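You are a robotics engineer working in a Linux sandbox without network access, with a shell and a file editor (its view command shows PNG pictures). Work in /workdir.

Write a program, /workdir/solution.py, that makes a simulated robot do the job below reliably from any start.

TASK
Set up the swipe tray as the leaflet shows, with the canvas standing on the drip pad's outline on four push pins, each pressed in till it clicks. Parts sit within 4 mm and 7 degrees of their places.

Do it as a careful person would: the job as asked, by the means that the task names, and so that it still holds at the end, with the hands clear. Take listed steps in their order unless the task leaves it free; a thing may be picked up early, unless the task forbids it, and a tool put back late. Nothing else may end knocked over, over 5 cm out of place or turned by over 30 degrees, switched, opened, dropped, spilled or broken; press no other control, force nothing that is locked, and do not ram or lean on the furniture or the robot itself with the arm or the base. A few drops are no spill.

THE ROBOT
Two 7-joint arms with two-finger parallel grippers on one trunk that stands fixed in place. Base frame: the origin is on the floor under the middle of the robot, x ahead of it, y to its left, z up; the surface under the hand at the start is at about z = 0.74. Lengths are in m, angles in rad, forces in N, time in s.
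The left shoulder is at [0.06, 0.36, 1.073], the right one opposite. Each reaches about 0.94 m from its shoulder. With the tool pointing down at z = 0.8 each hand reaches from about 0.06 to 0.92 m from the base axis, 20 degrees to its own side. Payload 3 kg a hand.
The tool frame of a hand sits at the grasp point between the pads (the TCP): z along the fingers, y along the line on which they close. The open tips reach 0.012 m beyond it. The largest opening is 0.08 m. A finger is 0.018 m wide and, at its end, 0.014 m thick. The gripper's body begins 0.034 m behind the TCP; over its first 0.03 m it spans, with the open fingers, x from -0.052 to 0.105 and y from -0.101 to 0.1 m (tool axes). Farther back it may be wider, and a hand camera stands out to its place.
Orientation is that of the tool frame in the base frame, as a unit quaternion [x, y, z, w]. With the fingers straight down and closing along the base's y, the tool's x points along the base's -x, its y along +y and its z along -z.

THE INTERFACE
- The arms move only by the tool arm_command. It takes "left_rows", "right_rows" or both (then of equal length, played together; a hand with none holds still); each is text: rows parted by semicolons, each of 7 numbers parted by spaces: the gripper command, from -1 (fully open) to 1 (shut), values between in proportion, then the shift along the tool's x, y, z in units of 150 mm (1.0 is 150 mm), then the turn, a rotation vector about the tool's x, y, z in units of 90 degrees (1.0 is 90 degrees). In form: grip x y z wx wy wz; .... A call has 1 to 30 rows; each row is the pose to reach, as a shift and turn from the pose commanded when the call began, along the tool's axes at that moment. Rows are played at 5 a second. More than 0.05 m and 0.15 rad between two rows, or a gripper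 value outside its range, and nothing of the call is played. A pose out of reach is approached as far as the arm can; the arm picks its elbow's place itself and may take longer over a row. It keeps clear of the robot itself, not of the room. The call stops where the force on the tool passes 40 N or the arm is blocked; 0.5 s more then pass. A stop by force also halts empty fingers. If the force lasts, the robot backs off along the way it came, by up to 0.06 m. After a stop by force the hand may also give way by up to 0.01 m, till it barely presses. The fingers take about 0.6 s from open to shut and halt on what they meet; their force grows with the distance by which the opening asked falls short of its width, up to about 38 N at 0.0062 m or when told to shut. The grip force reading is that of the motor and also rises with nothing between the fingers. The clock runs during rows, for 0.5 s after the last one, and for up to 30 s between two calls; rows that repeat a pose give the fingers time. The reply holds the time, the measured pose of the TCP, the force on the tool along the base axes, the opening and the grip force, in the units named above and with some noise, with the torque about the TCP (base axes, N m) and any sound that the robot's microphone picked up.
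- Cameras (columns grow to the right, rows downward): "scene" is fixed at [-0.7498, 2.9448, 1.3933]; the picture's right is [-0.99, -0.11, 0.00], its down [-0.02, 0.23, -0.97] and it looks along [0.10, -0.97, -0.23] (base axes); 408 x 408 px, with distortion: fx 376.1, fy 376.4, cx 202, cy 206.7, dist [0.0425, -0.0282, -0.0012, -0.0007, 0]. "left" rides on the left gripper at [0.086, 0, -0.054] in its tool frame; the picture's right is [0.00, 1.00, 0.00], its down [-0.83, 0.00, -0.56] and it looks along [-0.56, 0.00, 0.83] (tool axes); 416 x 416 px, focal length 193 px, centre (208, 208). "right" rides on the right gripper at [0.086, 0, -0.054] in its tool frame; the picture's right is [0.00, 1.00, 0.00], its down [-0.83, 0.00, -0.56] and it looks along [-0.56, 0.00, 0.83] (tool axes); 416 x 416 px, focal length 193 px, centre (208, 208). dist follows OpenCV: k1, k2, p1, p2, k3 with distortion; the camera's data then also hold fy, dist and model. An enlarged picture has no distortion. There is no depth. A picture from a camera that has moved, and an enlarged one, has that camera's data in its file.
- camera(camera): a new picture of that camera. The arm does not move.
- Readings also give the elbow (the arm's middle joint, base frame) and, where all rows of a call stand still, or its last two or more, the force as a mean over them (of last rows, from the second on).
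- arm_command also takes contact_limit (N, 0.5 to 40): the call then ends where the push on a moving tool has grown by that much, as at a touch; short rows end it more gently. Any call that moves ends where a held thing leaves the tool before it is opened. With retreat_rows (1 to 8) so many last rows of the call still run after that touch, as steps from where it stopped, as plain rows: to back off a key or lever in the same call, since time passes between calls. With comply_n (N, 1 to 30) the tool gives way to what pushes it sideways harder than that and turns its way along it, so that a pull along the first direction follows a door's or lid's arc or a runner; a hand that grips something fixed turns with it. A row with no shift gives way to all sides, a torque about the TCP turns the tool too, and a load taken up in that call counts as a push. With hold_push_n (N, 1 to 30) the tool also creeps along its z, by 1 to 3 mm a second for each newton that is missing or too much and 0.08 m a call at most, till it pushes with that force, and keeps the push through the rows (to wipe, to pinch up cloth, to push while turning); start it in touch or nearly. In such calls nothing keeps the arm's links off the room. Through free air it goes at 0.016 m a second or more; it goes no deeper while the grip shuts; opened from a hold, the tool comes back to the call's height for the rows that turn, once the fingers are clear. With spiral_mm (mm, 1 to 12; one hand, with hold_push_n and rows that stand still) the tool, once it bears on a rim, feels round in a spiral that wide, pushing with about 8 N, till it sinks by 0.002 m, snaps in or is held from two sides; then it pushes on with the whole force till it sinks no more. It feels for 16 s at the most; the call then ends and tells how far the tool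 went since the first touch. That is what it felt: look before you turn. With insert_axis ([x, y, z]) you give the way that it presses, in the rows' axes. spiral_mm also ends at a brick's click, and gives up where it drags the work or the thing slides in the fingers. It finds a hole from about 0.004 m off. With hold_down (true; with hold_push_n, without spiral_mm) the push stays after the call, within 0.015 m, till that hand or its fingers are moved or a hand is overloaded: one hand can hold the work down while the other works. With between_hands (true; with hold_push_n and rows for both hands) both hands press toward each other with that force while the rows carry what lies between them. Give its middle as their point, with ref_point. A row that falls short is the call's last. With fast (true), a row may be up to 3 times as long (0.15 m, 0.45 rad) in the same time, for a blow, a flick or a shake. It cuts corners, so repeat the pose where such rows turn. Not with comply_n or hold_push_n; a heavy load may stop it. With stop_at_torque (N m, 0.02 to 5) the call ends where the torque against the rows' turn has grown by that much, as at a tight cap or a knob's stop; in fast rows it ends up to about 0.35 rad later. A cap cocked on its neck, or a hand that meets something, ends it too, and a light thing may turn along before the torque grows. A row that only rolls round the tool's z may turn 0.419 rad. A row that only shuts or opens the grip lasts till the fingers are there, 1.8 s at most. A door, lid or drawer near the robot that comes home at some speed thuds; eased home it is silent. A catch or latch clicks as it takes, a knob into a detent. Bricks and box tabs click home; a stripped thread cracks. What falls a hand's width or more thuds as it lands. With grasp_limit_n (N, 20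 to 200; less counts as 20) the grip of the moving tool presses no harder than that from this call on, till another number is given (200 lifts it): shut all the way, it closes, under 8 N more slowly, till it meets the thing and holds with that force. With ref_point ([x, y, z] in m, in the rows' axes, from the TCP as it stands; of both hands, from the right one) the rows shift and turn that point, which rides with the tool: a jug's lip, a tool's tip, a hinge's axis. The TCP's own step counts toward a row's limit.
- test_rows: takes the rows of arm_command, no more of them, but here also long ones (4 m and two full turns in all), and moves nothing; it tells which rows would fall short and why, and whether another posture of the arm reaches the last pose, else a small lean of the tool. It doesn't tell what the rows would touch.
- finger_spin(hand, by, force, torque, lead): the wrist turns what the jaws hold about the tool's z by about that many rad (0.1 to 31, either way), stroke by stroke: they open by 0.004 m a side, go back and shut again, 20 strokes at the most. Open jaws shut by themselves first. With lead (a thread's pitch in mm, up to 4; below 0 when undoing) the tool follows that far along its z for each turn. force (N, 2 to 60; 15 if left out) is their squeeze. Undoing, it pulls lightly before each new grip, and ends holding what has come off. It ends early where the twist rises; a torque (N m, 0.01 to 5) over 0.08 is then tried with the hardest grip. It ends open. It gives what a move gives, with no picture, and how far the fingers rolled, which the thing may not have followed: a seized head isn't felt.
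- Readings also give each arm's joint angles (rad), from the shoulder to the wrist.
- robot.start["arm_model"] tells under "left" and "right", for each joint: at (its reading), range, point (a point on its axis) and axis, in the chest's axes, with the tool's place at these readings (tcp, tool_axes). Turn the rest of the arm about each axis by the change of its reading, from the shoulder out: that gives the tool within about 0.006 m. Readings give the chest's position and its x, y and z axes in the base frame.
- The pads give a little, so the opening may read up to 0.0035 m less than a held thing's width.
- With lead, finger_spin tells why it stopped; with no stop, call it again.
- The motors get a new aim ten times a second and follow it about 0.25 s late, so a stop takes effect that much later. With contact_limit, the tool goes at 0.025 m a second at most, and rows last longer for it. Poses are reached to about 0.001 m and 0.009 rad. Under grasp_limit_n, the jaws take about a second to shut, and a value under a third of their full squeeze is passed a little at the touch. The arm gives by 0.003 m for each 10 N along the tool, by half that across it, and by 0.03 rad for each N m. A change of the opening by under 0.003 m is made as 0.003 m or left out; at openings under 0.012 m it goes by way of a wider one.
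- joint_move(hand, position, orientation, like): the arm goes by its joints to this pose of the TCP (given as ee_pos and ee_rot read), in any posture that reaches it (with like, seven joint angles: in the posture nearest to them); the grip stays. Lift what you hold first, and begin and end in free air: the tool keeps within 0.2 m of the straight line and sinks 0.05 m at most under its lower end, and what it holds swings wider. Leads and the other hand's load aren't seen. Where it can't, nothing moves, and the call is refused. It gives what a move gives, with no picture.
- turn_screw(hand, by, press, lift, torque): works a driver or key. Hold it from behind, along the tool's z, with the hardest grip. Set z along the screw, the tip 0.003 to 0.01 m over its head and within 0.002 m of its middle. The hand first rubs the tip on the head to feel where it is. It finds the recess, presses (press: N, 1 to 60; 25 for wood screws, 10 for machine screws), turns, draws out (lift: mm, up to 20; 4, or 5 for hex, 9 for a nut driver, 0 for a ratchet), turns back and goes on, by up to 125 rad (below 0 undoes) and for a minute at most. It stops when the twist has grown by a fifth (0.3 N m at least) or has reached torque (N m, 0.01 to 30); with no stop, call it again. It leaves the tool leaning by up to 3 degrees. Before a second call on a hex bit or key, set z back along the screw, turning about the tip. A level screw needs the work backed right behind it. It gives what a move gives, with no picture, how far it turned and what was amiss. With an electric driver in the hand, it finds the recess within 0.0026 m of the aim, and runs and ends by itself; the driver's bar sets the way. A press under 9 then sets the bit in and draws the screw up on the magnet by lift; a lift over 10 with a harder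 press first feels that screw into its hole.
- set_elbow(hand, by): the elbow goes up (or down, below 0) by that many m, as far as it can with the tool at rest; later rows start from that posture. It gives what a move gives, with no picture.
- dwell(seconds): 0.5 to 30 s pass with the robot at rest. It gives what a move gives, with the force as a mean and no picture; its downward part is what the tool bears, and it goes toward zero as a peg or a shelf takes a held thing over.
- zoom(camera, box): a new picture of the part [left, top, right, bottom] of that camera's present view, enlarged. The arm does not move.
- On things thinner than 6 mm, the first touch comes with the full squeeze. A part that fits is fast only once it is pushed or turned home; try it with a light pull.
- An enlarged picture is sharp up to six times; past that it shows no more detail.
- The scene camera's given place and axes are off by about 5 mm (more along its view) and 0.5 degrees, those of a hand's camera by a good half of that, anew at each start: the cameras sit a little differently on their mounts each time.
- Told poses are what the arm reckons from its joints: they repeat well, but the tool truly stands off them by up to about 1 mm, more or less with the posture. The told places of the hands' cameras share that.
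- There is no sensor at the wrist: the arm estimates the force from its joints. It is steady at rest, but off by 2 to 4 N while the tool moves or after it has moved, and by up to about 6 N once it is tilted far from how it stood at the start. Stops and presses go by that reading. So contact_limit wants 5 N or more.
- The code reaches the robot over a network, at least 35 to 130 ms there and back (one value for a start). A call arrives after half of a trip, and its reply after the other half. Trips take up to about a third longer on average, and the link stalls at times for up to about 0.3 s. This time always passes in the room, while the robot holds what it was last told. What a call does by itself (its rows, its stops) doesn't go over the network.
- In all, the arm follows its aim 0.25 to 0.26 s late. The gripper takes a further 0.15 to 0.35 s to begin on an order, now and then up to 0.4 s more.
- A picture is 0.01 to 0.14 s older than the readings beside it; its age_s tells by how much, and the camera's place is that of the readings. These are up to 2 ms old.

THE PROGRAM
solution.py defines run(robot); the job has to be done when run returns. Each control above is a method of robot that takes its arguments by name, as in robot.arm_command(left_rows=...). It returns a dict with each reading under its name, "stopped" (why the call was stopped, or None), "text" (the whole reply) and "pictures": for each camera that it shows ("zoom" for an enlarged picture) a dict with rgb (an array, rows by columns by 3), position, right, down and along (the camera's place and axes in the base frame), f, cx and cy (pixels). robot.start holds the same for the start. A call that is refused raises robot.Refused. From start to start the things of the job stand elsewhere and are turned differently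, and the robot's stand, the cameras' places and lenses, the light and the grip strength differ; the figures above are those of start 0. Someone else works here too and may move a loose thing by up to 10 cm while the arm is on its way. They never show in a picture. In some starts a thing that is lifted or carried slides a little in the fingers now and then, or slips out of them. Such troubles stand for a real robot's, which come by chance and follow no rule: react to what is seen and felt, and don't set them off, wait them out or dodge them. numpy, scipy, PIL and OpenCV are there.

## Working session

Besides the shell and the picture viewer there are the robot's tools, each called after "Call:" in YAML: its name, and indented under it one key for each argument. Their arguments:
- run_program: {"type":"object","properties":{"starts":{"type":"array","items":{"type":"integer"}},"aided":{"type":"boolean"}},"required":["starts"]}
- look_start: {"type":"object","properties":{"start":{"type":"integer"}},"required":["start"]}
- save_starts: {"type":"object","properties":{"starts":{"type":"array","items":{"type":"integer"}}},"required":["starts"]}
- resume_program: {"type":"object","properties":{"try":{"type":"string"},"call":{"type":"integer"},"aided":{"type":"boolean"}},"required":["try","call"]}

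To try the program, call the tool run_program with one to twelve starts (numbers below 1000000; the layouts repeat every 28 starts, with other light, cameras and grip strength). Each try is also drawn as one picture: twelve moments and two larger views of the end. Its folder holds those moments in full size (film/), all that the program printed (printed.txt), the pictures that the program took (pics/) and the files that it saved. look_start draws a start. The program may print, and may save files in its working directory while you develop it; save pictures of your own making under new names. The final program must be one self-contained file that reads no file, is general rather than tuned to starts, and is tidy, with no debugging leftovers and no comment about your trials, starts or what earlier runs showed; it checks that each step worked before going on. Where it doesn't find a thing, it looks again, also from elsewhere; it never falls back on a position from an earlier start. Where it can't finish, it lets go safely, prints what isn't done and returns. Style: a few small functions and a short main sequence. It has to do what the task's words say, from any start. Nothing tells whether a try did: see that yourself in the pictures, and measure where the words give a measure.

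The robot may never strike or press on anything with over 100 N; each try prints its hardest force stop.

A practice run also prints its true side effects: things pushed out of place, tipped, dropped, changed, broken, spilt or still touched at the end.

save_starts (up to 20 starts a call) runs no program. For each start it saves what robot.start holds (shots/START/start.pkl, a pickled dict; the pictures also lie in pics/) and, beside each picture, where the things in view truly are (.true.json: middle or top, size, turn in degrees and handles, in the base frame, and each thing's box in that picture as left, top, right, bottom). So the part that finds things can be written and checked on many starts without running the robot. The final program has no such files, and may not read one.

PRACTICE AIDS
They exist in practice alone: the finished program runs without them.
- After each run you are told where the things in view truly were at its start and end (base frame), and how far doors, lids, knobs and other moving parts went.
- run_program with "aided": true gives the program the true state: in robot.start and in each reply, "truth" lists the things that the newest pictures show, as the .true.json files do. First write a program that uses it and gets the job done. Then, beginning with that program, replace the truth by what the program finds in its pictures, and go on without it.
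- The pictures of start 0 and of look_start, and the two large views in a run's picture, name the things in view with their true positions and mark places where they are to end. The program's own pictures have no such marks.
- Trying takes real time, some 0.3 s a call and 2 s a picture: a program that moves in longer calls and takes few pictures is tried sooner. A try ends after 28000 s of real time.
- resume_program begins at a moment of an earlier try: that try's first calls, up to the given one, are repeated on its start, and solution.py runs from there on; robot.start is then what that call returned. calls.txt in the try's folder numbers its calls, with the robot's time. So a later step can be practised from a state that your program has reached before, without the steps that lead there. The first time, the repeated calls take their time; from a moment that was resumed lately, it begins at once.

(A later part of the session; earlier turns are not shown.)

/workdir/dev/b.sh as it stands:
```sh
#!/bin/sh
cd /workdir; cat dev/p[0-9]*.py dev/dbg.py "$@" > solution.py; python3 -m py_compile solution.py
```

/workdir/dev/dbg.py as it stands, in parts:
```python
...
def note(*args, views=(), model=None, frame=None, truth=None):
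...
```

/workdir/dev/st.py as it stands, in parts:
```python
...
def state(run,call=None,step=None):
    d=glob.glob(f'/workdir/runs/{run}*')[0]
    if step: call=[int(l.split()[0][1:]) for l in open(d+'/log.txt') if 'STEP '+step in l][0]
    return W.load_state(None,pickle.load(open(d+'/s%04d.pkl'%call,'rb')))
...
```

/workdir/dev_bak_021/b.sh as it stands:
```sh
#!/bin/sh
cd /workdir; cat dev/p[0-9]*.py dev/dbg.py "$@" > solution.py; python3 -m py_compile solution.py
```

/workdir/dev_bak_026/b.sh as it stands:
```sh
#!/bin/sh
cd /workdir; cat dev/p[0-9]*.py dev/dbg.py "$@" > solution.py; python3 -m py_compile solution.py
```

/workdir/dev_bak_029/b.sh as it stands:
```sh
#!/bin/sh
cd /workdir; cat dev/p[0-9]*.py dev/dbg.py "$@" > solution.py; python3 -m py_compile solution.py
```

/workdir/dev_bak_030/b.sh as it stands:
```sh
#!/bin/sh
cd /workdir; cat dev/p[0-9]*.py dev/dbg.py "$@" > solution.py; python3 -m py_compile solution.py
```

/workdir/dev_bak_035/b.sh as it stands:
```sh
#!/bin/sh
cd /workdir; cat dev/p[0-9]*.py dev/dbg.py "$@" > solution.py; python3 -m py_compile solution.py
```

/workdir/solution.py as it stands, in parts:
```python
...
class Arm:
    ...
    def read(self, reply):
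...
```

View /workdir/runs/039_start154/film.png

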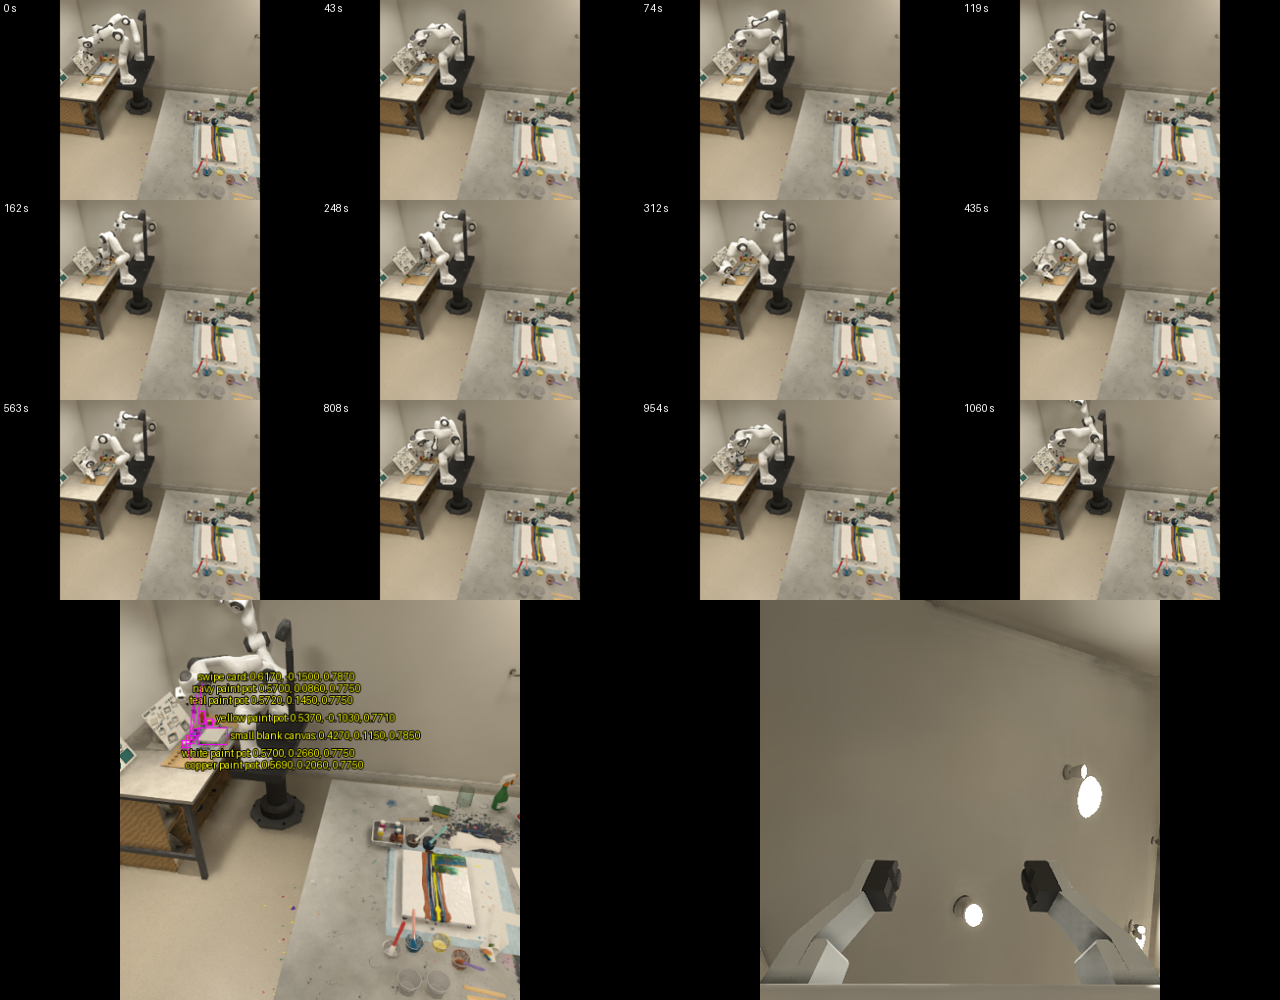

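```bash
cd /workdir; cat dev/p6_scene.py dev/p9_main.py dev/dbg.py dev/x_once.py
```

```text
# ---------------------------------------------------------------- finding things

STANDPOINTS = ((0, 5), (-60, 25), (50, 25), (-20, 35), (-100, 20))
ZONES = [(75, -300), (75, 0), (75, 300)]
FAR_ZONES = [(75, -600), (75, 600)]


class Scene:
    """The two arms and what is known of the table: the board, the leaflets, loose parts and parts that are set."""

    def __init__(self, robot):
        self.arms = self.left, self.right = Arm(robot, "left"), Arm(robot, "right")
        self.board = Thing("board", BOARD, pose((0.48, 0, 0.753)))
        self.corner = self.at(*TABLE_CORNER)
        self.leaflets, self.loose, self.set = [], [], []
        self.pinned, self.unclicked = (), []
        self.empty, self.spurned, self.awkward = [], [], []
        self.lost_at = {}
        self.focus, self.touched = None, False
        self.clutter = 0.27

    def missing(self):
        """The name, model and number of the parts that are still to be found."""
        parts = [("canvas", canvas_model(self.pinned), 1), ("pin", PIN, len(HOLES) - len(self.pinned)),
                 *[(name, model, 1) for name, model in TRAY_PARTS.items()]]
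        return [(name, model, count - len(self.named(name))) for name, model, count in parts
                if count > len(self.named(name))]

    def lose(self, thing):
        """Take a part off the map, and note where to look for it first."""
        for things in (self.loose, self.set):
            if thing in things and not self.holder(thing):
                things.remove(thing)
                self.lost_at[thing.name] = thing.place

    def zone_for(self, name):
        """The zone of the table in which a missing part most likely is."""
        if name not in self.lost_at:
            return ZONES[0] if name in TRAY_PARTS else ZONES[2]
        x, y, _ = 1000 * apply(inverse(self.board.frame), self.lost_at[name])
        return 75 if x > -50 else -50, 150 * round(y / 150)

    def named(self, name):
        return [thing for thing in self.loose + self.set if thing.name == name]

    def find(self, name):
        if not self.named(name):
            raise Trouble(f"the {name} is not to be found")
        return self.named(name)[0]

    def feet(self):
        """The places of the pins that sit in the canvas."""
        return [apply(canvas.frame, mm(*hole, 20)) for canvas in self.named("canvas") for hole in self.pinned]

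    def finish(self, thing):
        if thing in self.loose:
            self.loose.remove(thing)
            self.set.append(thing)

    def at(self, x, y, z=0):
        return apply(self.board.frame, mm(x, y, z))

    def move_board(self, frame):
        for thing in self.standing():
            if apply(thing.frame, thing.model.hull)[:, 2].min() > self.at(0, 0, TABLE + 5)[2]:
                thing.frame = frame @ inverse(self.board.frame) @ thing.frame
        self.board.frame = frame

    def holder(self, thing):
        return next((arm for arm in self.arms if arm.held is thing), None)

    def standing(self):
        return [thing for thing in self.loose + self.set if not self.holder(thing)]

    def floor(self, things=(), clutter=0):
        return Ground([self.board, *self.leaflets, *things], self.corner + clutter * Z)

    def ground(self):
        """The map of all things, raised to the clutter's height while they are not known."""
        return self.floor(self.standing(), self.clutter)

    def around(self, thing):
        """The map of all things but one."""
        return self.floor([other for other in self.standing() if other is not thing])

    def arms_for(self, thing):
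        """Both arms, the nearer one first."""
        return self.arms if apply(inverse(self.board.frame), thing.place)[1] > -0.12 else self.arms[::-1]

    def other(self, arm):
        return self.right if arm is self.left else self.left

    def park(self, arm):
        """Put an arm out of the way, where its camera has the board in view."""
        goals = [arm.aimed(self.at(30, 0, 60), 0.65, -arm.sign * yaw, 52) for yaw in (70, 60, 80)]
        if all(apart(arm.tool, goal, 0.06, 9) for goal in goals):
            arm.go(goals, self.ground(), np.arange(3))

    def use(self, arm):
        """Make way for an arm; gives the ground for it to move over."""
        self.park(self.other(arm))
        return self.ground()

    def watch(self, arm, point, radius):
        """A picture of a place near an arm, taken by the other one."""
        view = self.other(arm).zoom(point, radius)
        view.trust = 3
        view.hide_hand(arm.tool, arm.width)
        view.hide(apply(arm.tool, hand_blocks(0)[1][-1].surface(0.03)))
        view.hide(arm.links(arm.posture[None])[0])
        return view

    def mask(self, view, spared=()):
        """Hide in a view the things whose place is known."""
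        for thing in self.leaflets + self.loose + self.set:
            if thing not in spared:
                view.hide(apply(thing.frame, thing.model.hull))
        return view


def glance(scene, arm, point, radius, distance, standpoint):
    """A picture of a place from a standpoint (yaw, lean), or from the nearest that the arm can take."""
    arm = scene.other(arm) if arm.held and arm.held.name == "canvas" else arm
    offers = grid((0, -20, 20, -45, 45), (0, 12)) + standpoint
    goals = [arm.aimed(point, distance, arm.sign * yaw, lean) for yaw, lean in offers]
    arm.go(goals, scene.use(arm), np.abs(offers - standpoint).sum(1) / 10)
    return arm.zoom(point, radius)


def seek_board(old, view):
    """The board's frame in a view, however far it has been moved, and its agreement.

    A coarse search gives the heading; a fine one then tells each well from its neighbours."""
    starts = search(BOARD, turned(old, range(-15, 16, 3)), cube(8, 20, 0), [view], 0.006)[:4]
    coarse = best_of(slide(BOARD, start, view, (8, 5, 3)) for start in [old] + starts)
    start, = search(BOARD, [pose(old[:3, 3], coarse[0][:3, :3])], cube(3, 53, 0), [view], 0.0025)
    best = best_of([coarse, slide(BOARD, start, view, (4, 3))])
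    note('board', *best, coarse[1], best[0][:3, 3] - old[:3, 3], views=[view], model=BOARD)
    return best


def spot_board(scene):
    """The board's rough frame, from far."""
    for standpoint in STANDPOINTS:
        view = scene.mask(glance(scene, scene.left, scene.at(50, 0), 0.35, 0.5, standpoint))
        frame, agreement = seek_board(scene.board.frame, view)
        if agreement > 0.45:
            return frame
    raise Trouble("the swipe board is not to be seen")


def follow_board(scene):
    """Measure the board's place anew; what lies on it has gone along."""
    scene.move_board(spot_board(scene))
    views = [scene.mask(glance(scene, arm, scene.at(50, 0), 0.2, 0.36, (-45, 25))) for arm in scene.arms]
    frame, agreement = fit(BOARD, scene.board.frame, views, (5, 3, 2, 1.5), FLAT)
    note('board anew', frame, agreement, frame[:3, 3] - scene.board.place, views=views, model=BOARD)
    scene.move_board(frame)


def oversee(scene, arm):
    """Have the parked arm check that the board is in its place; None if it is not seen there.

    Otherwise gives its view, set right by the board, of what the other arm holds, if that is large enough to tell."""
    board, wide = scene.board.frame, scene.mask(scene.watch(arm, scene.at(50, 0), 0.33))
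    frame, agreement = seek_board(board, wide)
    if agreement < 0.4 or apart(frame, board, 0.005, 1):
        return None
    if arm.held.model.radius < 0.04:
        return []
    view = scene.watch(arm, arm.held.place, arm.held.model.radius + 0.012)
    view.frame = board @ inverse(fit(BOARD, frame, [wide], (3, 2.5, 2, 1.5))[0]) @ view.frame
    return [view]


def find_leaflets(scene):
    """Put the leaflets that stand behind the board on the map."""
    for standpoint in ((0, 35), (-20, 35), (15, 40)):
        view = glance(scene, scene.left, scene.at(380, 200, 80), 1, 0.56, standpoint)
        frames = [turned(pose(scene.at(x, y, TABLE)), range(-20, 21, 2)) for x, y in ((430, 0), (580, 480))]
        fits = [best_of(slide(LEAFLET, start, view, (12, 8, 6))
                        for start in search(LEAFLET, options, cube(8, 18, 0), [view], 0.008)) for options in frames]
        for frame, agreement in fits: note('leaflet', frame, agreement, views=[view], model=LEAFLET)
        scene.leaflets = [Thing("leaflet", LEAFLET, frame) for frame, agreement in fits if agreement > 0.5]
        if fits[0][1] > 0.6:
            scene.clutter = min(scene.clutter, 0.13)
            return
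    raise Trouble("the leaflet is not to be seen")


def calibrate(scene, arm):
    """Find how an arm's camera sits on its mount; gives the frame in which it then sees the pad."""
    for yaw in (0, 20, -20):
        views = [glance(scene, arm, scene.board.place, 0.15, distance, (yaw + by, lean))
                 for distance, by, lean in ((0.36, 0, 0), (0.3, -70, 38), (0.3, 50, 33))]
        arm.go([pose(scene.at(0, 0, 160), turn(Y, 40) @ DOWN)], scene.floor())
        fingers = arm.zoom(arm.tool[:3, 3], 0.06)
        fingers.free[:] = 1
        mount, pad, misfit = solve_mount(scene.board.frame, views, arm.tool, fingers)
        note('cal', untwist(mount), pad, misfit * 1000, views=views + [fingers], model=PAD)
        if misfit < 0.0012:
            white = np.nanmedian([view.colours(apply(pad, cube(20, 3, 0))) for view in views], (0, 1))
            arm.mount, arm.balance = mount, arm.balance * white.mean() / white
            return pad
    raise Trouble(f"the {arm.side} camera could not be set by the pad")


def sightings(scene, model, views, centre):
    """The frames at which a model seems to rest in the views of a zone, with their scores."""
    slack = max(0.003, model.radius / 14)
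    spots = centre + cube(1200 * slack, int(0.22 / slack), 0)
    spots[:, 2] = scene.floor([thing for thing in scene.standing() if thing.name == "canvas"]).height(spots)
    middle = np.mean(model.attitudes[:, 2, 3]) * Z
    tints = np.sort(np.nan_to_num([model.tint(view.colours(spots + middle, 1.5)) for view in views]), 0)[-2:]
    x, y, z = apply(inverse(scene.board.frame), spots).T
    keep = (tints[0] > 0.2) & (z < (0.042 if model.radius < 0.1 else 0.01))
    weights = np.sqrt(tints.mean(0)[keep]) * np.where((np.abs(y) < 0.19) & (x > 0.1) & (x < 0.18), 0.7, 1)[keep]
    spots = spots[keep]
    tiles = np.round((spots - centre)[:, :2] / (36 * slack)) @ [1, 100]
    found = []
    for tile, attitude in itertools.product(np.unique(tiles), model.attitudes):
        places = spots[tiles == tile]
        table = scores(model, shifted(attitude, places.mean(0)), places - places.mean(0), views, slack)
        table *= weights[tiles == tile]
        found += [(shifted(attitude, places[k]), table[k]) for k in np.argsort(-table)[:30]]
    for frame in [scene.board.frame @ home for home in (*model.perches, *model.seats)]:
        tint = np.nan_to_num([model.tint(view.colours(frame[:3, 3] + cube(4, 1), 1)) for view in views]).max(1)
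        weight = np.sqrt(max(np.sort(tint)[-2], 0))
        found.append((frame, weight * (scores(model, frame, cube(1.5, 1), views, slack).max() + 0.05)))
    return found


def odd_sightings(scene, model, views, place):
    """The frames at which a part that was lost at a place seems to lean on other things, with their scores."""
    spots = cube(5, 20, 6) + np.r_[place[:2], scene.at(0, 0, 30)[2]]
    tints = np.nan_to_num(np.fmin.reduce([model.tint(view.colours(spots, 1.5)) for view in views]))
    tints = ndimage.gaussian_filter(tints.reshape(41, 41, 13), model.radius / 0.02).ravel()
    spots = spots[np.argsort(-tints * np.exp(-np.sum((spots - place)[:, :2] ** 2, 1) / 0.1 ** 2))[:600]]
    frames = [pose(spots[0], axes) for axes in Rotation.random(200 if model.round else 900, 0).as_matrix()]
    frames = [fit(model, frame, views, (8, 6, 4, 3))[0] for frame in search(model, frames, spots - spots[0], views, 0.005)[:12]]
    return [(frame, scores(model, frame, cube(1.5, 1), views, 0.003).max()) for frame in frames]


def near(frame, places):
    return sum(np.linalg.norm(frame[:3, 3] - place) < 0.02 for place in places)


def distinct(scene, model, found, known):
    """The best sighting of each place that no known part takes, the best first; places that have disappointed count less."""
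    taken = [thing.place for thing in known] + scene.feet() * (model is PIN)
    found = [(frame, score * 0.8 ** near(frame, scene.empty)) for frame, score in found if not near(frame, taken)]
    peaks = []
    for frame, score in sorted(found, key=lambda entry: -entry[1]):
        if score > 0.2 and all(np.linalg.norm(frame[:3, 3] - other[:3, 3]) > 1.05 * model.radius for other, _ in peaks):
            peaks.append((frame, score))
    return peaks


def zone_views(scene, zone, standpoints):
    """Pictures of a zone of the table, from those of the standpoints that an arm can take."""
    arm, views = scene.right if zone[1] < 0 else scene.left, []
    for standpoint in standpoints:
        with contextlib.suppress(OutOfReach):
            views.append(scene.mask(glance(scene, arm, scene.at(*zone), 0.3, 0.46, standpoint), scene.named("canvas")))
    note('survey', zone, scene.board.frame, views=views)
    return views


def borne_out(scene, thing):
    with contextlib.suppress(Trouble):
        return bool(inspect(scene, thing))


def seek(scene, name, model, count, pictures):
    """Look for so many parts of a kind, from their likeliest zone outward. Doubtful sightings get a close look."""
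    likely, found, things = scene.zone_for(name), [], []
    looks = [(zone, STANDPOINTS[:3]) for zone in sorted({likely, *ZONES}, key=lambda zone: math.dist(zone, likely))]
    looks += [(likely, STANDPOINTS[2:]), *[(zone, STANDPOINTS[:3]) for zone in FAR_ZONES]]
    for number, (zone, standpoints) in enumerate(looks):
        if len(pictures(zone, standpoints)) > 1:
            found += sightings(scene, model, pictures(zone, standpoints), scene.at(*zone))
        if number == 1 and name in scene.lost_at and name != "canvas" and len(pictures(*looks[0])) > 1:
            found += odd_sightings(scene, model, pictures(*looks[0]), scene.lost_at[name])
        least = model.sure * (0.85 - 0.05 * number if number > 1 else 1)
        for frame, score in distinct(scene, model, found, things)[:count - len(things) + 3]:
            thing = Thing(name, model, frame)
            if score > least: note('found', name, number, frame, score)
            if score > model.sure or score > least and borne_out(scene, thing):
                things.append(thing)
            if len(things) == count:
                return things
    return things


def survey(scene):
    """Find the missing parts; the canvas first, as others may lie on it."""
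    pictures, things = functools.cache(functools.partial(zone_views, scene)), []
    for name, model, count in scene.missing():
        (scene.loose if name == "canvas" else things).extend(seek(scene, name, model, count, pictures))
    scene.loose += things
    scene.clutter = 0


def persist(scene, step, *arguments):
    """Do a step, starting afresh after each mishap; tells whether it was done."""
    for attempt in range(10):
        try:
            if attempt and step is not get_ready:
                regroup(scene, thorough=attempt % 3 == 0)
            step(scene, *arguments)
            return True
        except (Trouble, scene.left.robot.Refused) as trouble:
            print(f"Trying again: {trouble}.")
    return False


STEPS = {"finding the parts": (get_ready,),
         **{f"pressing in pin {count}": (pin_canvas, count) for count in range(1, len(HOLES) + 1)},
         "standing the canvas on its outline": (stand_canvas,),
         "checking the board's place": (follow_board,),
         **{f"setting the {name}": (put_in, name) for name in TRAY_PARTS}}


def work(scene):
    """Do the steps in their order, then go over them again until all is found in place; gives those not done."""
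    names = list(STEPS)
    for _ in range(4):
        scene.touched = False
        for number, name in enumerate(names):
            if not persist(scene, *STEPS[name]):
                return names[number:]
        if not scene.touched:
            return []
        names = list(STEPS)[1:]
    return ["the last check"]


def run(robot):
    robot = Counted(robot)
    scene = Scene(robot)
    undone = work(scene)
    withdraw(scene)
    print(f"Not done: {', '.join(undone)}." if undone else "The swipe tray is set up.")


# ---- debugging aids
import pickle, time
np.set_printoptions(precision=4, suppress=True, linewidth=200)
LOG = open('log.txt', 'w')
STORE = []
CALLS = [0]
TRUE = []
WALL = []
def against(name, *frames):
    if not TRUE or not TRUE[0]: return ''
    key = name.replace(' pot', ' paint pot'); c = [t for t in TRUE[0] if key in t['name'] and 'holder' not in t['name']]
    if not c: return 'unseen'
    mid = lambda f: apply(f, [0, 0, -0.005 * (name == 'pin')])
    TRUE[1:] = [frames]
    t = min(c, key=lambda t: np.linalg.norm(np.array(t['centre']) - mid(frames[0])))
    return 'ERR ' + ' '.join(str(np.round((mid(f) - t['centre']) * 1000, 1).tolist()) for f in frames) + ' tilt %s/' % t.get('tilt') + '/'.join('%.1f' % angle(f[:3, 2], Z) for f in frames)
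def note(*args, views=(), model=None, frame=None, truth=None):
    if truth: args = (*args, against(*truth))
    out = []
    for a in args:
        if isinstance(a, np.ndarray) and a.shape == (4, 4):
            if frame is None: frame = a
            out.append('[%.1f %.1f %.1f | tilt %.1f dir %.1f yaw %.1f]' % (*(a[:3, 3] * 1000), angle(a[:3, 2], Z), np.degrees(np.arctan2(a[1, 2], a[0, 2])), heading(a)))
        elif isinstance(a, np.ndarray): out.append(str(np.round(a * 1000, 1).tolist()))
        elif isinstance(a, float): out.append('%.4g' % a)
        else: out.append(str(a))
    tag = ''
    if views:
        tag = '#%d' % len(STORE)
        name = [k for k, v in {**globals(), **POTS}.items() if v is model and v is not None] or ([tuple(tuple(np.round(s.at[:2] * 1000, 1).tolist()) for s in model.solids[1:])] if model else [])
        STORE.append(dict(truth=TRUE[:1], frames=truth[1:] if truth else None, args=out, frame=frame, model=name[0] if name else None, views=[dict(vars(v), rgb=np.clip(v.rgb, 0, 255).astype(np.uint8), blurred={}, screen=None) for v in views]))
        pickle.dump(STORE[-1], open('v%03d.pkl' % (len(STORE) - 1), 'wb')); STORE[-1] = None
    print('c%d' % CALLS[0], *out, tag, file=LOG, flush=True)
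class Counted:
    def __init__(self, robot): self.robot = robot; self.start = robot.start; self.Refused = robot.Refused; self.TRUTH = [robot.start.get('truth')]
    def __getattr__(self, name):
        def call(**k):
            CALLS[0] += 1
            try: r = getattr(self.robot, name)(**k)
            except self.Refused as e:
                note('   REFUSED', name, str(e)[:200]); raise
            if r.get('truth') and r.get('pictures'): TRUE[:] = [r['truth']]
            extra = [l for l in r['text'].split('\n') if l and l != 'taken' and 'cx and cy' not in l and not l.startswith(('head pan', 'hardest press', 'stops so', 'left', 'right', 'chest', 'time', 'pictures'))]
            if 'right_joint angles' in r and WALL:
                scene = WALL[0]; gap = scene.right.links(np.array(r['right_joint angles'])[None])[0][:, 1].min() - scene.corner[1]
                if gap < WALL[1] - 0.003: WALL[1] = gap; note('WALL', name, float(gap))
            if extra: note('   ', name, [e[:70] for e in extra])
            return r
        return call

def save_state(scene):
    WALL[:] = [scene, WALL[1] if WALL else 0.06]
    things = scene.loose + scene.set
    state = dict(board=scene.board.frame, leaflets=[t.frame for t in scene.leaflets], loose=[(t.name, t.frame) for t in scene.loose], set=[(t.name, t.frame) for t in scene.set],
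                 plain={k: getattr(scene, k) for k in ('pinned', 'unclicked', 'empty', 'spurned', 'awkward', 'lost_at', 'clutter', 'touched', 'corner')},
                 arms=[dict({k: v for k, v in vars(a).items() if k not in ('robot', 'chain', 'held', 'dropped')}, dropped=None, chain=vars(a.chain), held=things.index(a.held) if a.held in things else None) for a in scene.arms])
    pickle.dump(state, open('s%04d.pkl' % CALLS[0], 'wb'))
def load_state(robot, state):
    scene = Scene.__new__(Scene); vars(scene).update(state['plain']); scene.focus = None; vars(scene).setdefault('awkward', []); vars(scene).setdefault('lost_at', {})
    model = lambda n: {**POTS, 'card': CARD, 'stylus': STYLUS, 'pin': PIN}.get(n) or canvas_model(scene.pinned)
    scene.board = Thing('board', BOARD, state['board']); scene.leaflets = [Thing('leaflet', LEAFLET, f) for f in state['leaflets']]
    scene.loose, scene.set = [[Thing(n, model(n), f) for n, f in state[k]] for k in ('loose', 'set')]
    arms = []; vars(scene).setdefault('corner', scene.at(*TABLE_CORNER))
    for d in state['arms']:
        a = Arm.__new__(Arm); a.shunned = []; vars(a).update(d); a.robot = robot; a.chain = Chain.__new__(Chain); vars(a.chain).update(d['chain'])
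        a.held = None if d['held'] is None else (scene.loose + scene.set)[d['held']]; arms.append(a)
    scene.arms = scene.left, scene.right = arms
    return scene

def persist(scene, step, *arguments):
    for attempt in range(TRIES):
        try:
            if attempt and step is not get_ready:
                regroup(scene, thorough=attempt % 3 == 0)
            note('STEP', step.__name__, *arguments, attempt, time.process_time())
            save_state(scene)
            step(scene, *arguments)
            return True
        except (Trouble, scene.left.robot.Refused) as trouble:
            import traceback
            note('TROUBLE', trouble, ' < '.join('%s:%d' % (f.name, f.lineno) for f in traceback.extract_tb(trouble.__traceback__)[::-1]))
    return False
TRIES = 8
```

```bash
cd /workdir; cat dev/p8_steps.py dev/p4b_ground.py; cat dev/rs.sh dev/st.py
```

```text
# ---------------------------------------------------------------- the pins

def lay_canvas(scene):
    """Have the canvas lie face down on the pad, which bears all its corners."""
    canvas = scene.find("canvas")
    seat = Seat(scene.board, canvas.model, turned(pose(mm(0, 0, 8.5)), (-90, 90)), lean=15)
    install(scene, canvas, seat, metres=0.012, degrees=8)
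    return canvas


def push_till_click(arm, bottom):
    """Feel down toward a pose, push on firmly, and harder as long as no click is heard, then take the load off."""
    arm.clicked = False
    arm.move(bottom, step=0.002, contact_limit=12)
    note('feel', arm.tool[:3, 3] - bottom[:3, 3], arm.force / 1000)
    for _ in range(18):
        if abs(arm.force[2]) > (24 if arm.clicked else 34) or arm.move(shifted(arm.tool, -0.0015 * Z)):
            break
        note('   push', arm.tool[2, 3], arm.force / 1000)
    for _ in range(3):
        if abs(arm.force[2]) > 5:
            arm.move(shifted(arm.tool, abs(arm.force[2]) * 0.00027 * Z))
    note('   eased', arm.tool[2, 3] - bottom[2, 3], arm.force / 1000, arm.clicked)
    return arm.clicked


def press_in(scene, arm, goal):
    """Press the held pin into its hole, trying round about if it does not sink; then it belongs to the canvas."""
    canvas = scene.focus = scene.find("canvas")
    mouth = goal @ pose(mm(0, 0, -11.5))
    arm.reach(shifted(goal @ inverse(arm.hold), 0.035 * Z))
    view = arm.zoom(mouth[:3, 3], 0.03)
    view.hide(apply(arm.held.frame, PIN.hull))
    home = shifted(goal @ inverse(arm.hold), confirm(HOLE, mouth, view, 0.6))
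    for aside in (np.zeros(3), *ring(0.0017, 0, 6)[0]):
        arm.move(shifted(home, aside + 0.014 * Z))
        if push_till_click(arm, shifted(home, aside)) or arm.tool[2, 3] < home[2, 3] + 0.005:
            break
        arm.move(shifted(arm.tool, 0.005 * Z))
    else:
        raise Trouble("the pin does not find its hole")
    hole = min(HOLES, key=lambda hole: np.linalg.norm(apply(canvas.frame, mm(*hole, 20)) - goal[:3, 3]))
    if not arm.clicked:
        scene.unclicked.append(hole)
    scene.loose.remove(arm.held)
    scene.pinned = tuple(sorted((*scene.pinned, hole)))
    canvas.model = canvas_model(scene.pinned)


def press_home(scene, canvas, hole):
    """Press once more, with the shut fingers, on a pin that has not clicked."""
    arm, top = scene.left, apply(canvas.frame, mm(*hole, 31.5 + 11))
    arm.go(turned(pose(top + 0.02 * Z, DOWN), range(0, 360, 30)), scene.use(arm))
    arm.grip(0, grasp_limit_n=200)
    if push_till_click(arm, shifted(arm.tool, -0.02 * Z)) or arm.tool[2, 3] < top[2] + 0.001:
        scene.unclicked.remove(hole)
    arm.reach(shifted(arm.tool, 0.05 * Z))


def pin_canvas(scene, count):
    """Press pins into the canvas until that many of them have clicked."""
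    for _ in range(4):
        if len(scene.pinned) >= count and not scene.unclicked:
            return
        canvas = lay_canvas(scene)
        if scene.unclicked:
            press_home(scene, canvas, scene.unclicked[0])
        else:
            seats = [pose(mm(*hole, 20)) for hole in HOLES if hole not in scene.pinned]
            pin = min(scene.named("pin") or [scene.find("pin")], key=lambda pin: (near(pin.frame, scene.awkward), pin.tilt))
            install(scene, pin, Seat(canvas, PIN, seats, lean=13, put=press_in))
    raise Trouble("a pin does not click")


# ---------------------------------------------------------------- turning the canvas over
# All these frames and moves are in the board's frame.

CANVAS_PLACES = turned(pose(mm(0, 0, 31.5), DOWN), (-90, 90))
THICKNESS_GRIP = pose(mm(35.5, -95.5, 31.5), np.column_stack([-X, Z, Y]))
TO_HANDOVER = pose(mm(0, 0, 220), turn(Y, 145)) @ pose(mm(0, 0, -31.5))


def tipped(degrees):
    """The move that tips the standing canvas up about the far rim of its +y pins."""
    pivot = mm(0, 97.5, 1.15)
    return pose(pivot * [1, 1, 0], turn(X, -degrees)) @ pose(-pivot)


def spatula_path():
    """Poses that lower the tipped canvas on the lower finger of the open hand and draw that out from under it."""
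    path = []
    for degrees, pitch, along in np.linspace((15.8, 25, -3.5), (-0.5, 45, 6), 24):
        edge = apply(tipped(degrees), mm(35.5, -101.5, 23))
        axes = turn(X, -pitch) @ THICKNESS_GRIP[:3, :3]
        path.append(pose(edge - axes @ mm(0, -40, along), axes))
    return np.array(path + [shifted(path[-1], mm(0, -8 * k, 6 * k)) for k in (0.5, 1, 2, 3)])


def nearest(frames, frame):
    return min(frames, key=lambda other: angle(other[:3, 0], frame[:3, 0]))


def hand_over(scene, canvas):
    """The left hand lifts the canvas, and the right one takes it across its thickness."""
    left, right, board = scene.left, scene.right, scene.board.frame
    seat = Seat(scene.board, canvas.model, nearest(TO_HANDOVER @ CANVAS_PLACES, inverse(board) @ canvas.frame))
    far_bar = apply(inverse(board) @ canvas.frame, canvas.model.grasps[:, :3, 3])[:, 1] > 0.06
    cost, *grasp = plan(scene, left, canvas, seat, far_bar)
    if not np.isfinite(cost):
        raise Trouble("the canvas cannot be handed over")
    pick(scene, left, canvas, *grasp)
    goal = seat.goals[0]
    left.go([goal @ inverse(left.hold)], scene.ground())
    weigh_up(left, oversee(scene, left) or [])
    take = canvas.frame @ inverse(goal) @ board @ TO_HANDOVER @ THICKNESS_GRIP
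    right.grip(0.08)
    right.go([take @ pose(mm(0, 0, -80))], scene.floor(scene.loose + scene.set))
    right.reach(take, contact_limit=10)
    right.grip(0, grasp_limit_n=200)
    note('taken', right.width, left.force / 1000, right.force / 1000, right.posture / 1000)
    if not 0.012 < right.width < 0.02:
        right.grip(0.08)
        right.move(right.tool @ pose(mm(0, 0, -80)))
        raise Trouble("the right hand missed the canvas")
    right.take(canvas, canvas.frame)
    left.held = None
    left.grip(0.045)
    left.reach(left.tool @ pose(mm(0, 0, -40)), metres=0.015)
    left.move(shifted(left.tool, mm(0, 40, 50)))


def stand_up(scene, canvas):
    """Roll the canvas face up in the right hand and let it down onto its pins."""
    right = scene.right
    for doubted in (False, True):
        right.go([scene.board.frame @ pose(mm(0, 0, 160)) @ THICKNESS_GRIP], scene.use(right))
        views = oversee(scene, right)
        if views or doubted:
            break
        follow_board(scene)
    weigh_up(right, views or [])
    board = scene.board.frame
    place = nearest(CANVAS_PLACES, inverse(board) @ canvas.frame)
    start = tipped(25) @ place @ inverse(right.hold)
    start[0, 3] = max(start[0, 3], THICKNESS_GRIP[0, 3])
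    start, path = board @ start, board @ pose((start - THICKNESS_GRIP)[0, 3] * X) @ spatula_path()
    right.reach(shifted(start, 0.04 * Z))
    note('tipped', start, inverse(board @ tipped(25) @ THICKNESS_GRIP) @ start)
    right.move(start, step=0.004)
    note('feet', right.force / 1000)
    right.held, canvas.frame = None, board @ place
    right.play([right.tool] * 12, np.linspace(0.019, 0.08, 12).tolist())
    for part in (path[:12], path[12:24], path[24:]):
        stopped = right.play(part)
        note('spatula', stopped, right.force / 1000, right.tool[:3, 3] - part[-1][:3, 3])
    right.reach(shifted(right.tool, 0.1 * Z))


def nudge(scene, canvas, goal):
    """Push the side of the standing canvas that sticks out most back to its line, with both open fingers."""
    sides = [goal @ pose(mm(0, 0, -5.5), turn(Z, yaw)) @ pose(mm(half, 0, 0))
             for yaw, half in ((0, 101.5), (90, 76), (180, 101.5), (270, 76))]
    outs = [apply(inverse(side) @ canvas.frame @ inverse(goal) @ side, mm((0, -50, 0), (0, 50, 0)))[:, 0].max()
            for side in sides]
    side, out = sides[np.argmax(outs)], max(outs)
    across = apply(inverse(side), canvas.place)[1]
    offers = grid(mm(0, -10, 10, -20, 20, -30, 30), mm(19, 14), (0, 180))
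    tools = np.array([side @ pose((out + gap, across + aside, 0), turn(Z, yaw)) for aside, gap, yaw in offers])
    ground, scene.touched = scene.ground(), True
    for arm in scene.arms:
        costs, postures, _ = appraise(arm, ground, tools, 0.08, efforts=np.abs(offers) @ [30, -60, 0])
        if np.isfinite(costs.min()):
            tool, way = tools[costs.argmin()], -side[:3, 0]
            arm.travel(shifted(tool, 0.05 * Z), postures[costs.argmin()], scene.use(arm))
            arm.grip(0.08)
            arm.reach(tool, contact_limit=10)
            arm.move(shifted(tool, (out + offers[costs.argmin(), 1] - 0.009) * way), step=0.003, contact_limit=10)
            arm.move(shifted(arm.tool, -0.006 * way))
            canvas.frame = shifted(canvas.frame, 0.7 * out * way)
            return arm.reach(shifted(arm.tool, 0.05 * Z))
    return drag(scene, canvas, (goal[:3, 3] - canvas.place) * [1, 1, 0])


def stand_canvas(scene):
    """Have the canvas stand face up on the pad's outline."""
    canvas, right = scene.find("canvas"), scene.right
    if canvas.tilt < 90 and not (right.held and abs(right.hold[1, 2]) > 0.9):
        hand_over(scene, lay_canvas(scene))
    if right.held:
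        stand_up(scene, canvas)
    for pushes in range(10):
        views = [scene.mask(view) for view in inspect(scene, canvas)]
        frame, agreement = fit(BOARD, scene.board.frame, views, (3, 2, 1.5), LEVEL)
        note('outline', frame, agreement, frame[:3, 3] - scene.board.place, views=views, model=BOARD)
        if agreement < 0.45 or canvas.tilt < 90:
            raise Trouble("the canvas and its outline are not seen as they should be")
        seat = Seat(Thing("pad", PAD, frame), canvas.model, CANVAS_PLACES)
        if seat.bears(canvas, 0.003 if canvas in scene.set else 0.0018 + 0.00015 * pushes, 2):
            return scene.finish(canvas)
        nudge(scene, canvas, nearest(seat.goals, canvas.frame))
    raise Trouble("the canvas does not come to its place")


# ---------------------------------------------------------------- the whole job

def put_in(scene, name):
    """Have a pot, the card or the stylus sit in its place on the tray."""
    thing = scene.find(name)
    install(scene, thing, Seat(scene.board, thing.model, thing.model.seats, lean=95), degrees=8)
    scene.finish(thing)


def take_bearings(scene, board):
    """Set up the map from the board's frame."""
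    scene.board.frame = board
    scene.corner = scene.at(*TABLE_CORNER)
    find_leaflets(scene)


def get_ready(scene):
    take_bearings(scene, spot_board(scene))
    take_bearings(scene, midway(*[calibrate(scene, arm) for arm in scene.arms]))
    survey(scene)


def free_hands(scene):
    for arm in scene.arms:
        if arm.held and arm.held.name != "canvas":
            lay_off(scene, arm)


def regroup(scene, thorough):
    """After a mishap: lift and free the hands, and look anew for the parts in question or else for all."""
    for arm in scene.arms:
        with contextlib.suppress(Trouble):
            arm.read(arm.robot.dwell(seconds=0.5))
        if not arm.held and arm.opening < 0.002:
            arm.grip(min(arm.width + 0.012, 0.08))
        if arm.tool[2, 3] < scene.at(0, 0, 130)[2]:
            arm.move(shifted(arm.tool, HOVER))
    focus = scene.focus
    with contextlib.suppress(Trouble):
        free_hands(scene)
    scene.clutter = 0.13
    follow_board(scene)
    for thing in [focus, scene.left.dropped, scene.right.dropped, *scene.loose * thorough]:
        scene.lose(thing)
    survey(scene)
    free_hands(scene)


def withdraw(scene):
    """Set down whatever is still held, and take both hands away."""
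    for arm in scene.arms:
        with contextlib.suppress(Trouble, arm.robot.Refused):
            if arm.held:
                arm.move(shifted(arm.tool, (scene.board.place - arm.tool[:3, 3]) * Z), contact_limit=7)
                arm.held = None
                arm.grip(min(arm.width + 0.015, 0.08))
                arm.move(shifted(arm.tool, HOVER))
        with contextlib.suppress(Trouble, arm.robot.Refused):
            scene.park(arm)


# ---------------------------------------------------------------- room to move

@functools.cache
def hand_points(opening):
    fingers, body = hand_blocks(opening)
    return skin_of(fingers, 0.004), skin_of(body, 0.01)


def carried(frames, points):
    return points @ frames[:, :3, :3].transpose(0, 2, 1) + frames[:, None, :3, 3]


def opening_for(width, margin):
    return np.minimum(width + (1.5 * margin + 4) / 1000, 0.08)


class Ground:
    """A map of the height of all things, in cells of 1 mm, widened by several margins (mm).

    The table is given by its near right corner, where it meets a wall."""
    ORIGIN, SIZE = np.array([0.0, -1.0]), np.array([1300, 2000])

    def __init__(self, things, corner):
        self.edge, _, self.table = corner
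        heights = np.full(self.SIZE, self.table, np.float32)
        heights[:, :self.cells(corner)[1]] = 3
        for thing in things:
            points = apply(thing.frame, thing.model.skin).astype(np.float32)
            np.maximum.at(heights, self.cells(points), points[:, 2])
        self.layers = {}
        for margin in range(1, 17):
            shape = cv2.MORPH_RECT if margin % 2 else cv2.MORPH_CROSS
            heights = cv2.dilate(heights, cv2.getStructuringElement(shape, (3, 3)))
            if margin in (2, 4, 8, 16):
                self.layers[margin] = heights

    def cells(self, points):
        cells = np.clip(((points[..., :2] - self.ORIGIN) * 1000).astype(int), 0, self.SIZE - 1)
        return cells[..., 0], cells[..., 1]

    def height(self, points, margin=2):
        return self.layers[margin][self.cells(points)]

    def clears(self, points, margin, above):
        return (points[..., 2] > self.height(points, margin) + above).all(-1)

    def room(self, tools, widths):
        """For each pose of a hand round a thing that wide: the margin left to its fingers, 0 if none."""
        fingers, body = hand_points(0)
        sides = np.sign(fingers[:, 1:2]) / 2
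        room = np.zeros(len(tools), int)
        for trying in np.array_split(np.arange(len(tools)), len(tools) // 500 + 1):
            for margin in (2, 4, 8):
                spread = opening_for(widths[trying], margin)[:, None] * tools[trying, :3, 1]
                trying = trying[self.clears(carried(tools[trying], fingers) + sides * spread[:, None], margin, 0.0015)]
                trying = trying[self.clears(carried(tools[trying], body), 2 * margin, margin / 500)]
                room[trying] = margin
        return room
#!/bin/sh
# rs.sh RUN CALL 'python statements using scene' : build a solution that resumes from a saved state
cd /workdir; python3 - "$@" <<'P'
import sys,glob,base64
run,call,code=sys.argv[1:4]
b=base64.b64encode(open(glob.glob(f'runs/{run}*')[0]+'/s%04d.pkl'%int(call),'rb').read())
open('/tmp/x_resume.py','w').write(f'''
def run(robot):
    import base64
    robot = Counted(robot); CALLS[0] = {call}
    scene = load_state(robot, pickle.loads(base64.b64decode({b!r})))
'''+''.join('    '+l+'\n' for l in code.split('\n')))
P
dev/b.sh dev/x_once.py /tmp/x_resume.py
"""saved states offline"""
from dev.vw import *
import dev.vw as W
_src=open('/workdir/dev/dbg.py').read(); exec(_src[_src.index('def load_state'):],vars(W))
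def state(run,call=None,step=None):
    d=glob.glob(f'/workdir/runs/{run}*')[0]
    if step: call=[int(l.split()[0][1:]) for l in open(d+'/log.txt') if 'STEP '+step in l][0]
    return W.load_state(None,pickle.load(open(d+'/s%04d.pkl'%call,'rb')))
def why(ground,tools,widths):
    fingers,body=hand_points(0); sides=np.sign(fingers[:,1:2])/2
    leans,c=leaning(tools); ok=np.isfinite(c)&(leans<70); tools,widths=tools[ok],widths[ok]
    spread=opening_for(widths,2)[:,None]*tools[:,:3,1]
    f=ground.clears(carried(tools,fingers)+sides*spread[:,None],2,0.0015); b=ground.clears(carried(tools,body),4,0.004)
    return len(tools),int(f.sum()),int(b.sum()),int((f&b).sum())
```

```bash
cd /workdir; cat > /tmp/x_probe.py <<'E'
def run(robot):
    s = robot.start
    for side in ('left','right'):
        print(side, s[side+'_joint angles'], s[side+'_ee_pos'], s[side+'_elbow'])
    print(s['text'])
E
dev/b.sh /tmp/x_probe.py; python3 - <<'E'
from dev.st import *
sc=state('039_start154',499)
for a in sc.arms: print(a.side,a.posture,a.tool[:3,3]); print(a.chain.low,a.chain.high)
E
grep -c REFUSED runs/03[0-9]_start*/log.txt | grep -v ':0'; grep -c "carry by joints" runs/03[89]_start*/log.txt | grep -v ':0'
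```

```text
left [ 0.19   0.384  0.302  1.939 -0.028  1.004 -2.646] [0.5728 0.0838 0.9231]
[-2.8623 -1.7279 -2.8623  0.55   -2.8623 -0.576  -3.6477] [2.8623 1.7279 2.8623 3.0369 2.8623 3.1241 2.0769]
right [ 0.213 -1.166 -0.155  2.704  0.407  1.314 -1.136] [ 0.3159 -0.2698  1.2172]
[-2.8623 -1.7279 -2.8623  0.55   -2.8623 -0.576  -3.6477] [2.8623 1.7279 2.8623 3.0369 2.8623 3.1241 2.0769]
runs/031_start24/log.txt:20
runs/032_start13/log.txt:1
runs/033_start107/log.txt:3
runs/034_start115/log.txt:3
runs/035_start113/log.txt:3
runs/035_start121/log.txt:3
runs/038_start126/log.txt:1
runs/038_start135/log.txt:3
runs/039_start141/log.txt:1
runs/039_start154/log.txt:36
runs/039_start163/log.txt:4
runs/039_start141/log.txt:1
runs/039_start154/log.txt:2
```

Call:
resume_program:
  try: "039_start154"
  call: 512

```text
start 154: the program ran to its end; ended at 996 s after 0 calls; force stops 0; side effects: sw umber is still touched; picture: runs/040_start154/film.png
truly, at the start (base frame, m): small blank canvas middle [0.44, 0.42, 0.757], turned 0.0 degrees; white paint pot middle [0.466, -0.289, 0.771], turned 61.0 degrees; copper paint pot middle [0.471, -0.191, 0.771], turned 49.0 degrees; teal paint pot middle [0.609, -0.338, 0.762], turned 47.0 degrees; yellow paint pot middle [0.562, -0.172, 0.771], turned -89.0 degrees; swipe card middle [0.617, -0.15, 0.787], turned 0.0 degrees; dotting stylus middle [0.615, -0.246, 0.814], turned -90.0 degrees; giant push pin middle [0.586, 0.374, 0.761], turned -139.0 degrees; giant push pin middle [0.59, 0.573, 0.756], turned 60.0 degrees; giant push pin middle [0.57, 0.419, 0.761], turned 113.0 degrees; giant push pin middle [0.627, 0.342, 0.761], turned -136.0 degrees; swipe tray leaflet middle [0.769, 0.108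, 0.873], turned -91.0 degrees; swipe board middle [0.485, 0.115, 0.767], turned -90.0 degrees; swipe tray middle [0.47, 0.115, 0.773], turned -90.0 degrees
truly, at the end (base frame, m): small blank canvas middle [0.427, 0.115, 0.785], turned -90.0 degrees; white paint pot middle [0.57, 0.266, 0.775], turned -29.0 degrees; copper paint pot middle [0.569, 0.206, 0.775], turned 19.0 degrees; teal paint pot middle [0.572, 0.145, 0.775], turned -56.0 degrees; navy paint pot middle [0.57, 0.086, 0.775], turned 71.0 degrees; umber paint pot middle [0.305, -0.307, 0.766], turned 91.0 degrees; yellow paint pot middle [0.562, -0.172, 0.771], turned -89.0 degrees; swipe card middle [0.617, -0.15, 0.787], turned 0.0 degrees; dotting stylus middle [0.615, -0.246, 0.814], turned -90.0 degrees; giant push pin middle [0.488, 0.029, 0.77], turned 76.0 degrees; giant push pin middle [0.488, 0.202, 0.769], turned -166.0 degrees; giant push pin middle [0.366, 0.029, 0.769], turned 31.0 degrees; giant push pin middle [0.366, 0.202, 0.77], turned 164.0 degrees
left [-0.532, -0.733, -0.244, 2.388, 0.407, 1.691, -1.915] [0.3179, 0.5013, 1.2181] [-0.0809, 0.3001, 1.361]
right [1.81, 0.394, -1.15, 2.957, 2.012, 0.361, -1.808] [0.3056, -0.3076, 0.7859] [0.0968, -0.1941, 1.3521]
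time: 996.5
left_ee_pos: [0.3179, 0.5013, 1.2181]
left_ee_rot: [0.547, 0.782, -0.174, 0.245]
left_wrist_force: [-1.3, -1.4, -0.3]
left_wrist_torque: [0.26, -0.06, 0.27]
left_grip_width: 0.0799
left_gripper_force: 0.0
left_joint angles: [-0.532, -0.733, -0.244, 2.388, 0.407, 1.691, -1.915]
left_elbow: [-0.0809, 0.3001, 1.361]
right_ee_pos: [0.3056, -0.3076, 0.7859]
right_ee_rot: [-0.256, 0.963, 0.022, 0.082]
right_wrist_force: [-2.3, -0.2, -1.3]
right_wrist_torque: [0.05, -0.23, -0.26]
right_grip_width: 0.0489
right_gripper_force: 18.6
right_joint angles: [1.81, 0.394, -1.15, 2.957, 2.012, 0.361, -1.808]
right_elbow: [0.0968, -0.1941, 1.3521]
right joints allow a turn about the tool's z of: [5.061, -2.094]
chest position: [-0.0001, 0.0002, 1.0733]
chest axes: [[1.0, 0.0, 0.0], [0.0, 1.0, -0.0001], [0.0, 0.0001, 1.0]]
```

```bash
cd /workdir; python3 - <<'E'
from dev.ed import *
rep('dbg.py',"note('   REFUSED', name, str(e)[:200]); raise","note('   REFUSED', name, str(e)[:200], k.get('hand'), LAST.get(k.get('hand')), np.round(k.get('like', []), 2).tolist(), np.round(k.get('position', []), 3).tolist()); raise\n            for side in ('left', 'right'):\n                if side + '_joint angles' in r:\n                    if TRACE and np.abs(np.array(LAST.get(side, 0)) - r[side + '_joint angles']).max() > 0.02: note('      ', name, side, r[side + '_joint angles'], r[side + '_elbow'], r[side + '_ee_pos'], np.round(k.get('like', []), 2).tolist())\n                    LAST[side] = r[side + '_joint angles']")
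rep('dbg.py',"WALL = []","WALL = []\nLAST = {}\nTRACE = []")
E
dev/rs.sh 039_start154 499 "TRACE.append(1)
try: put_in(scene,'umber pot')
except Trouble as t: note('TROUBLE',t)"; python3 -c "import ast;ast.parse(open('/workdir/solution.py').read())"
```

```text
(no output)
```

Call:
resume_program:
  try: "039_start154"
  call: 499

```text
start 154: the program ran to its end; ended at 1035 s after 30 calls; force stops 0; side effects: none; picture: runs/041_start154/film.png
truly, at the start (base frame, m): small blank canvas middle [0.44, 0.42, 0.757], turned 0.0 degrees; white paint pot middle [0.466, -0.289, 0.771], turned 61.0 degrees; copper paint pot middle [0.471, -0.191, 0.771], turned 49.0 degrees; teal paint pot middle [0.609, -0.338, 0.762], turned 47.0 degrees; yellow paint pot middle [0.562, -0.172, 0.771], turned -89.0 degrees; swipe card middle [0.617, -0.15, 0.787], turned 0.0 degrees; dotting stylus middle [0.615, -0.246, 0.814], turned -90.0 degrees; giant push pin middle [0.586, 0.374, 0.761], turned -139.0 degrees; giant push pin middle [0.59, 0.573, 0.756], turned 60.0 degrees; giant push pin middle [0.57, 0.419, 0.761], turned 113.0 degrees; giant push pin middle [0.627, 0.342, 0.761], turned -136.0 degrees; swipe tray leaflet middle [0.769, 0.108, 0.873], turned -91.0 degrees; swipe board middle [0.485, 0.115, 0.767], turned -90.0 degrees; swipe tray middle [0.47, 0.115, 0.773], turned -90.0 degrees
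truly, at the end (base frame, m): small blank canvas middle [0.427, 0.115, 0.785], turned -90.0 degrees; white paint pot middle [0.57, 0.266, 0.775], turned -29.0 degrees; copper paint pot middle [0.569, 0.206, 0.775], turned 19.0 degrees; teal paint pot middle [0.572, 0.145, 0.775], turned -56.0 degrees; navy paint pot middle [0.57, 0.086, 0.775], turned 71.0 degrees; umber paint pot middle [0.571, 0.024, 0.775], turned 31.0 degrees; yellow paint pot middle [0.562, -0.172, 0.771], turned -89.0 degrees; swipe card middle [0.617, -0.15, 0.787], turned 0.0 degrees; dotting stylus middle [0.615, -0.246, 0.814], turned -90.0 degrees; giant push pin middle [0.488, 0.029, 0.77], turned 76.0 degrees; giant push pin middle [0.488, 0.202, 0.769], turned -166.0 degrees; giant push pin middle [0.366, 0.029, 0.769], turned 31.0 degrees; giant push pin middle [0.366, 0.202, 0.77], turned 164.0 degrees; swipe board middle [0.485, 0.115, 0.767], turned -90.0 degrees; swipe tray middle [0.47, 0.115, 0.773], turned -90.0 degrees; swipe tray leaflet middle [0.769, 0.108, 0.873], turned -91.0 degrees
```

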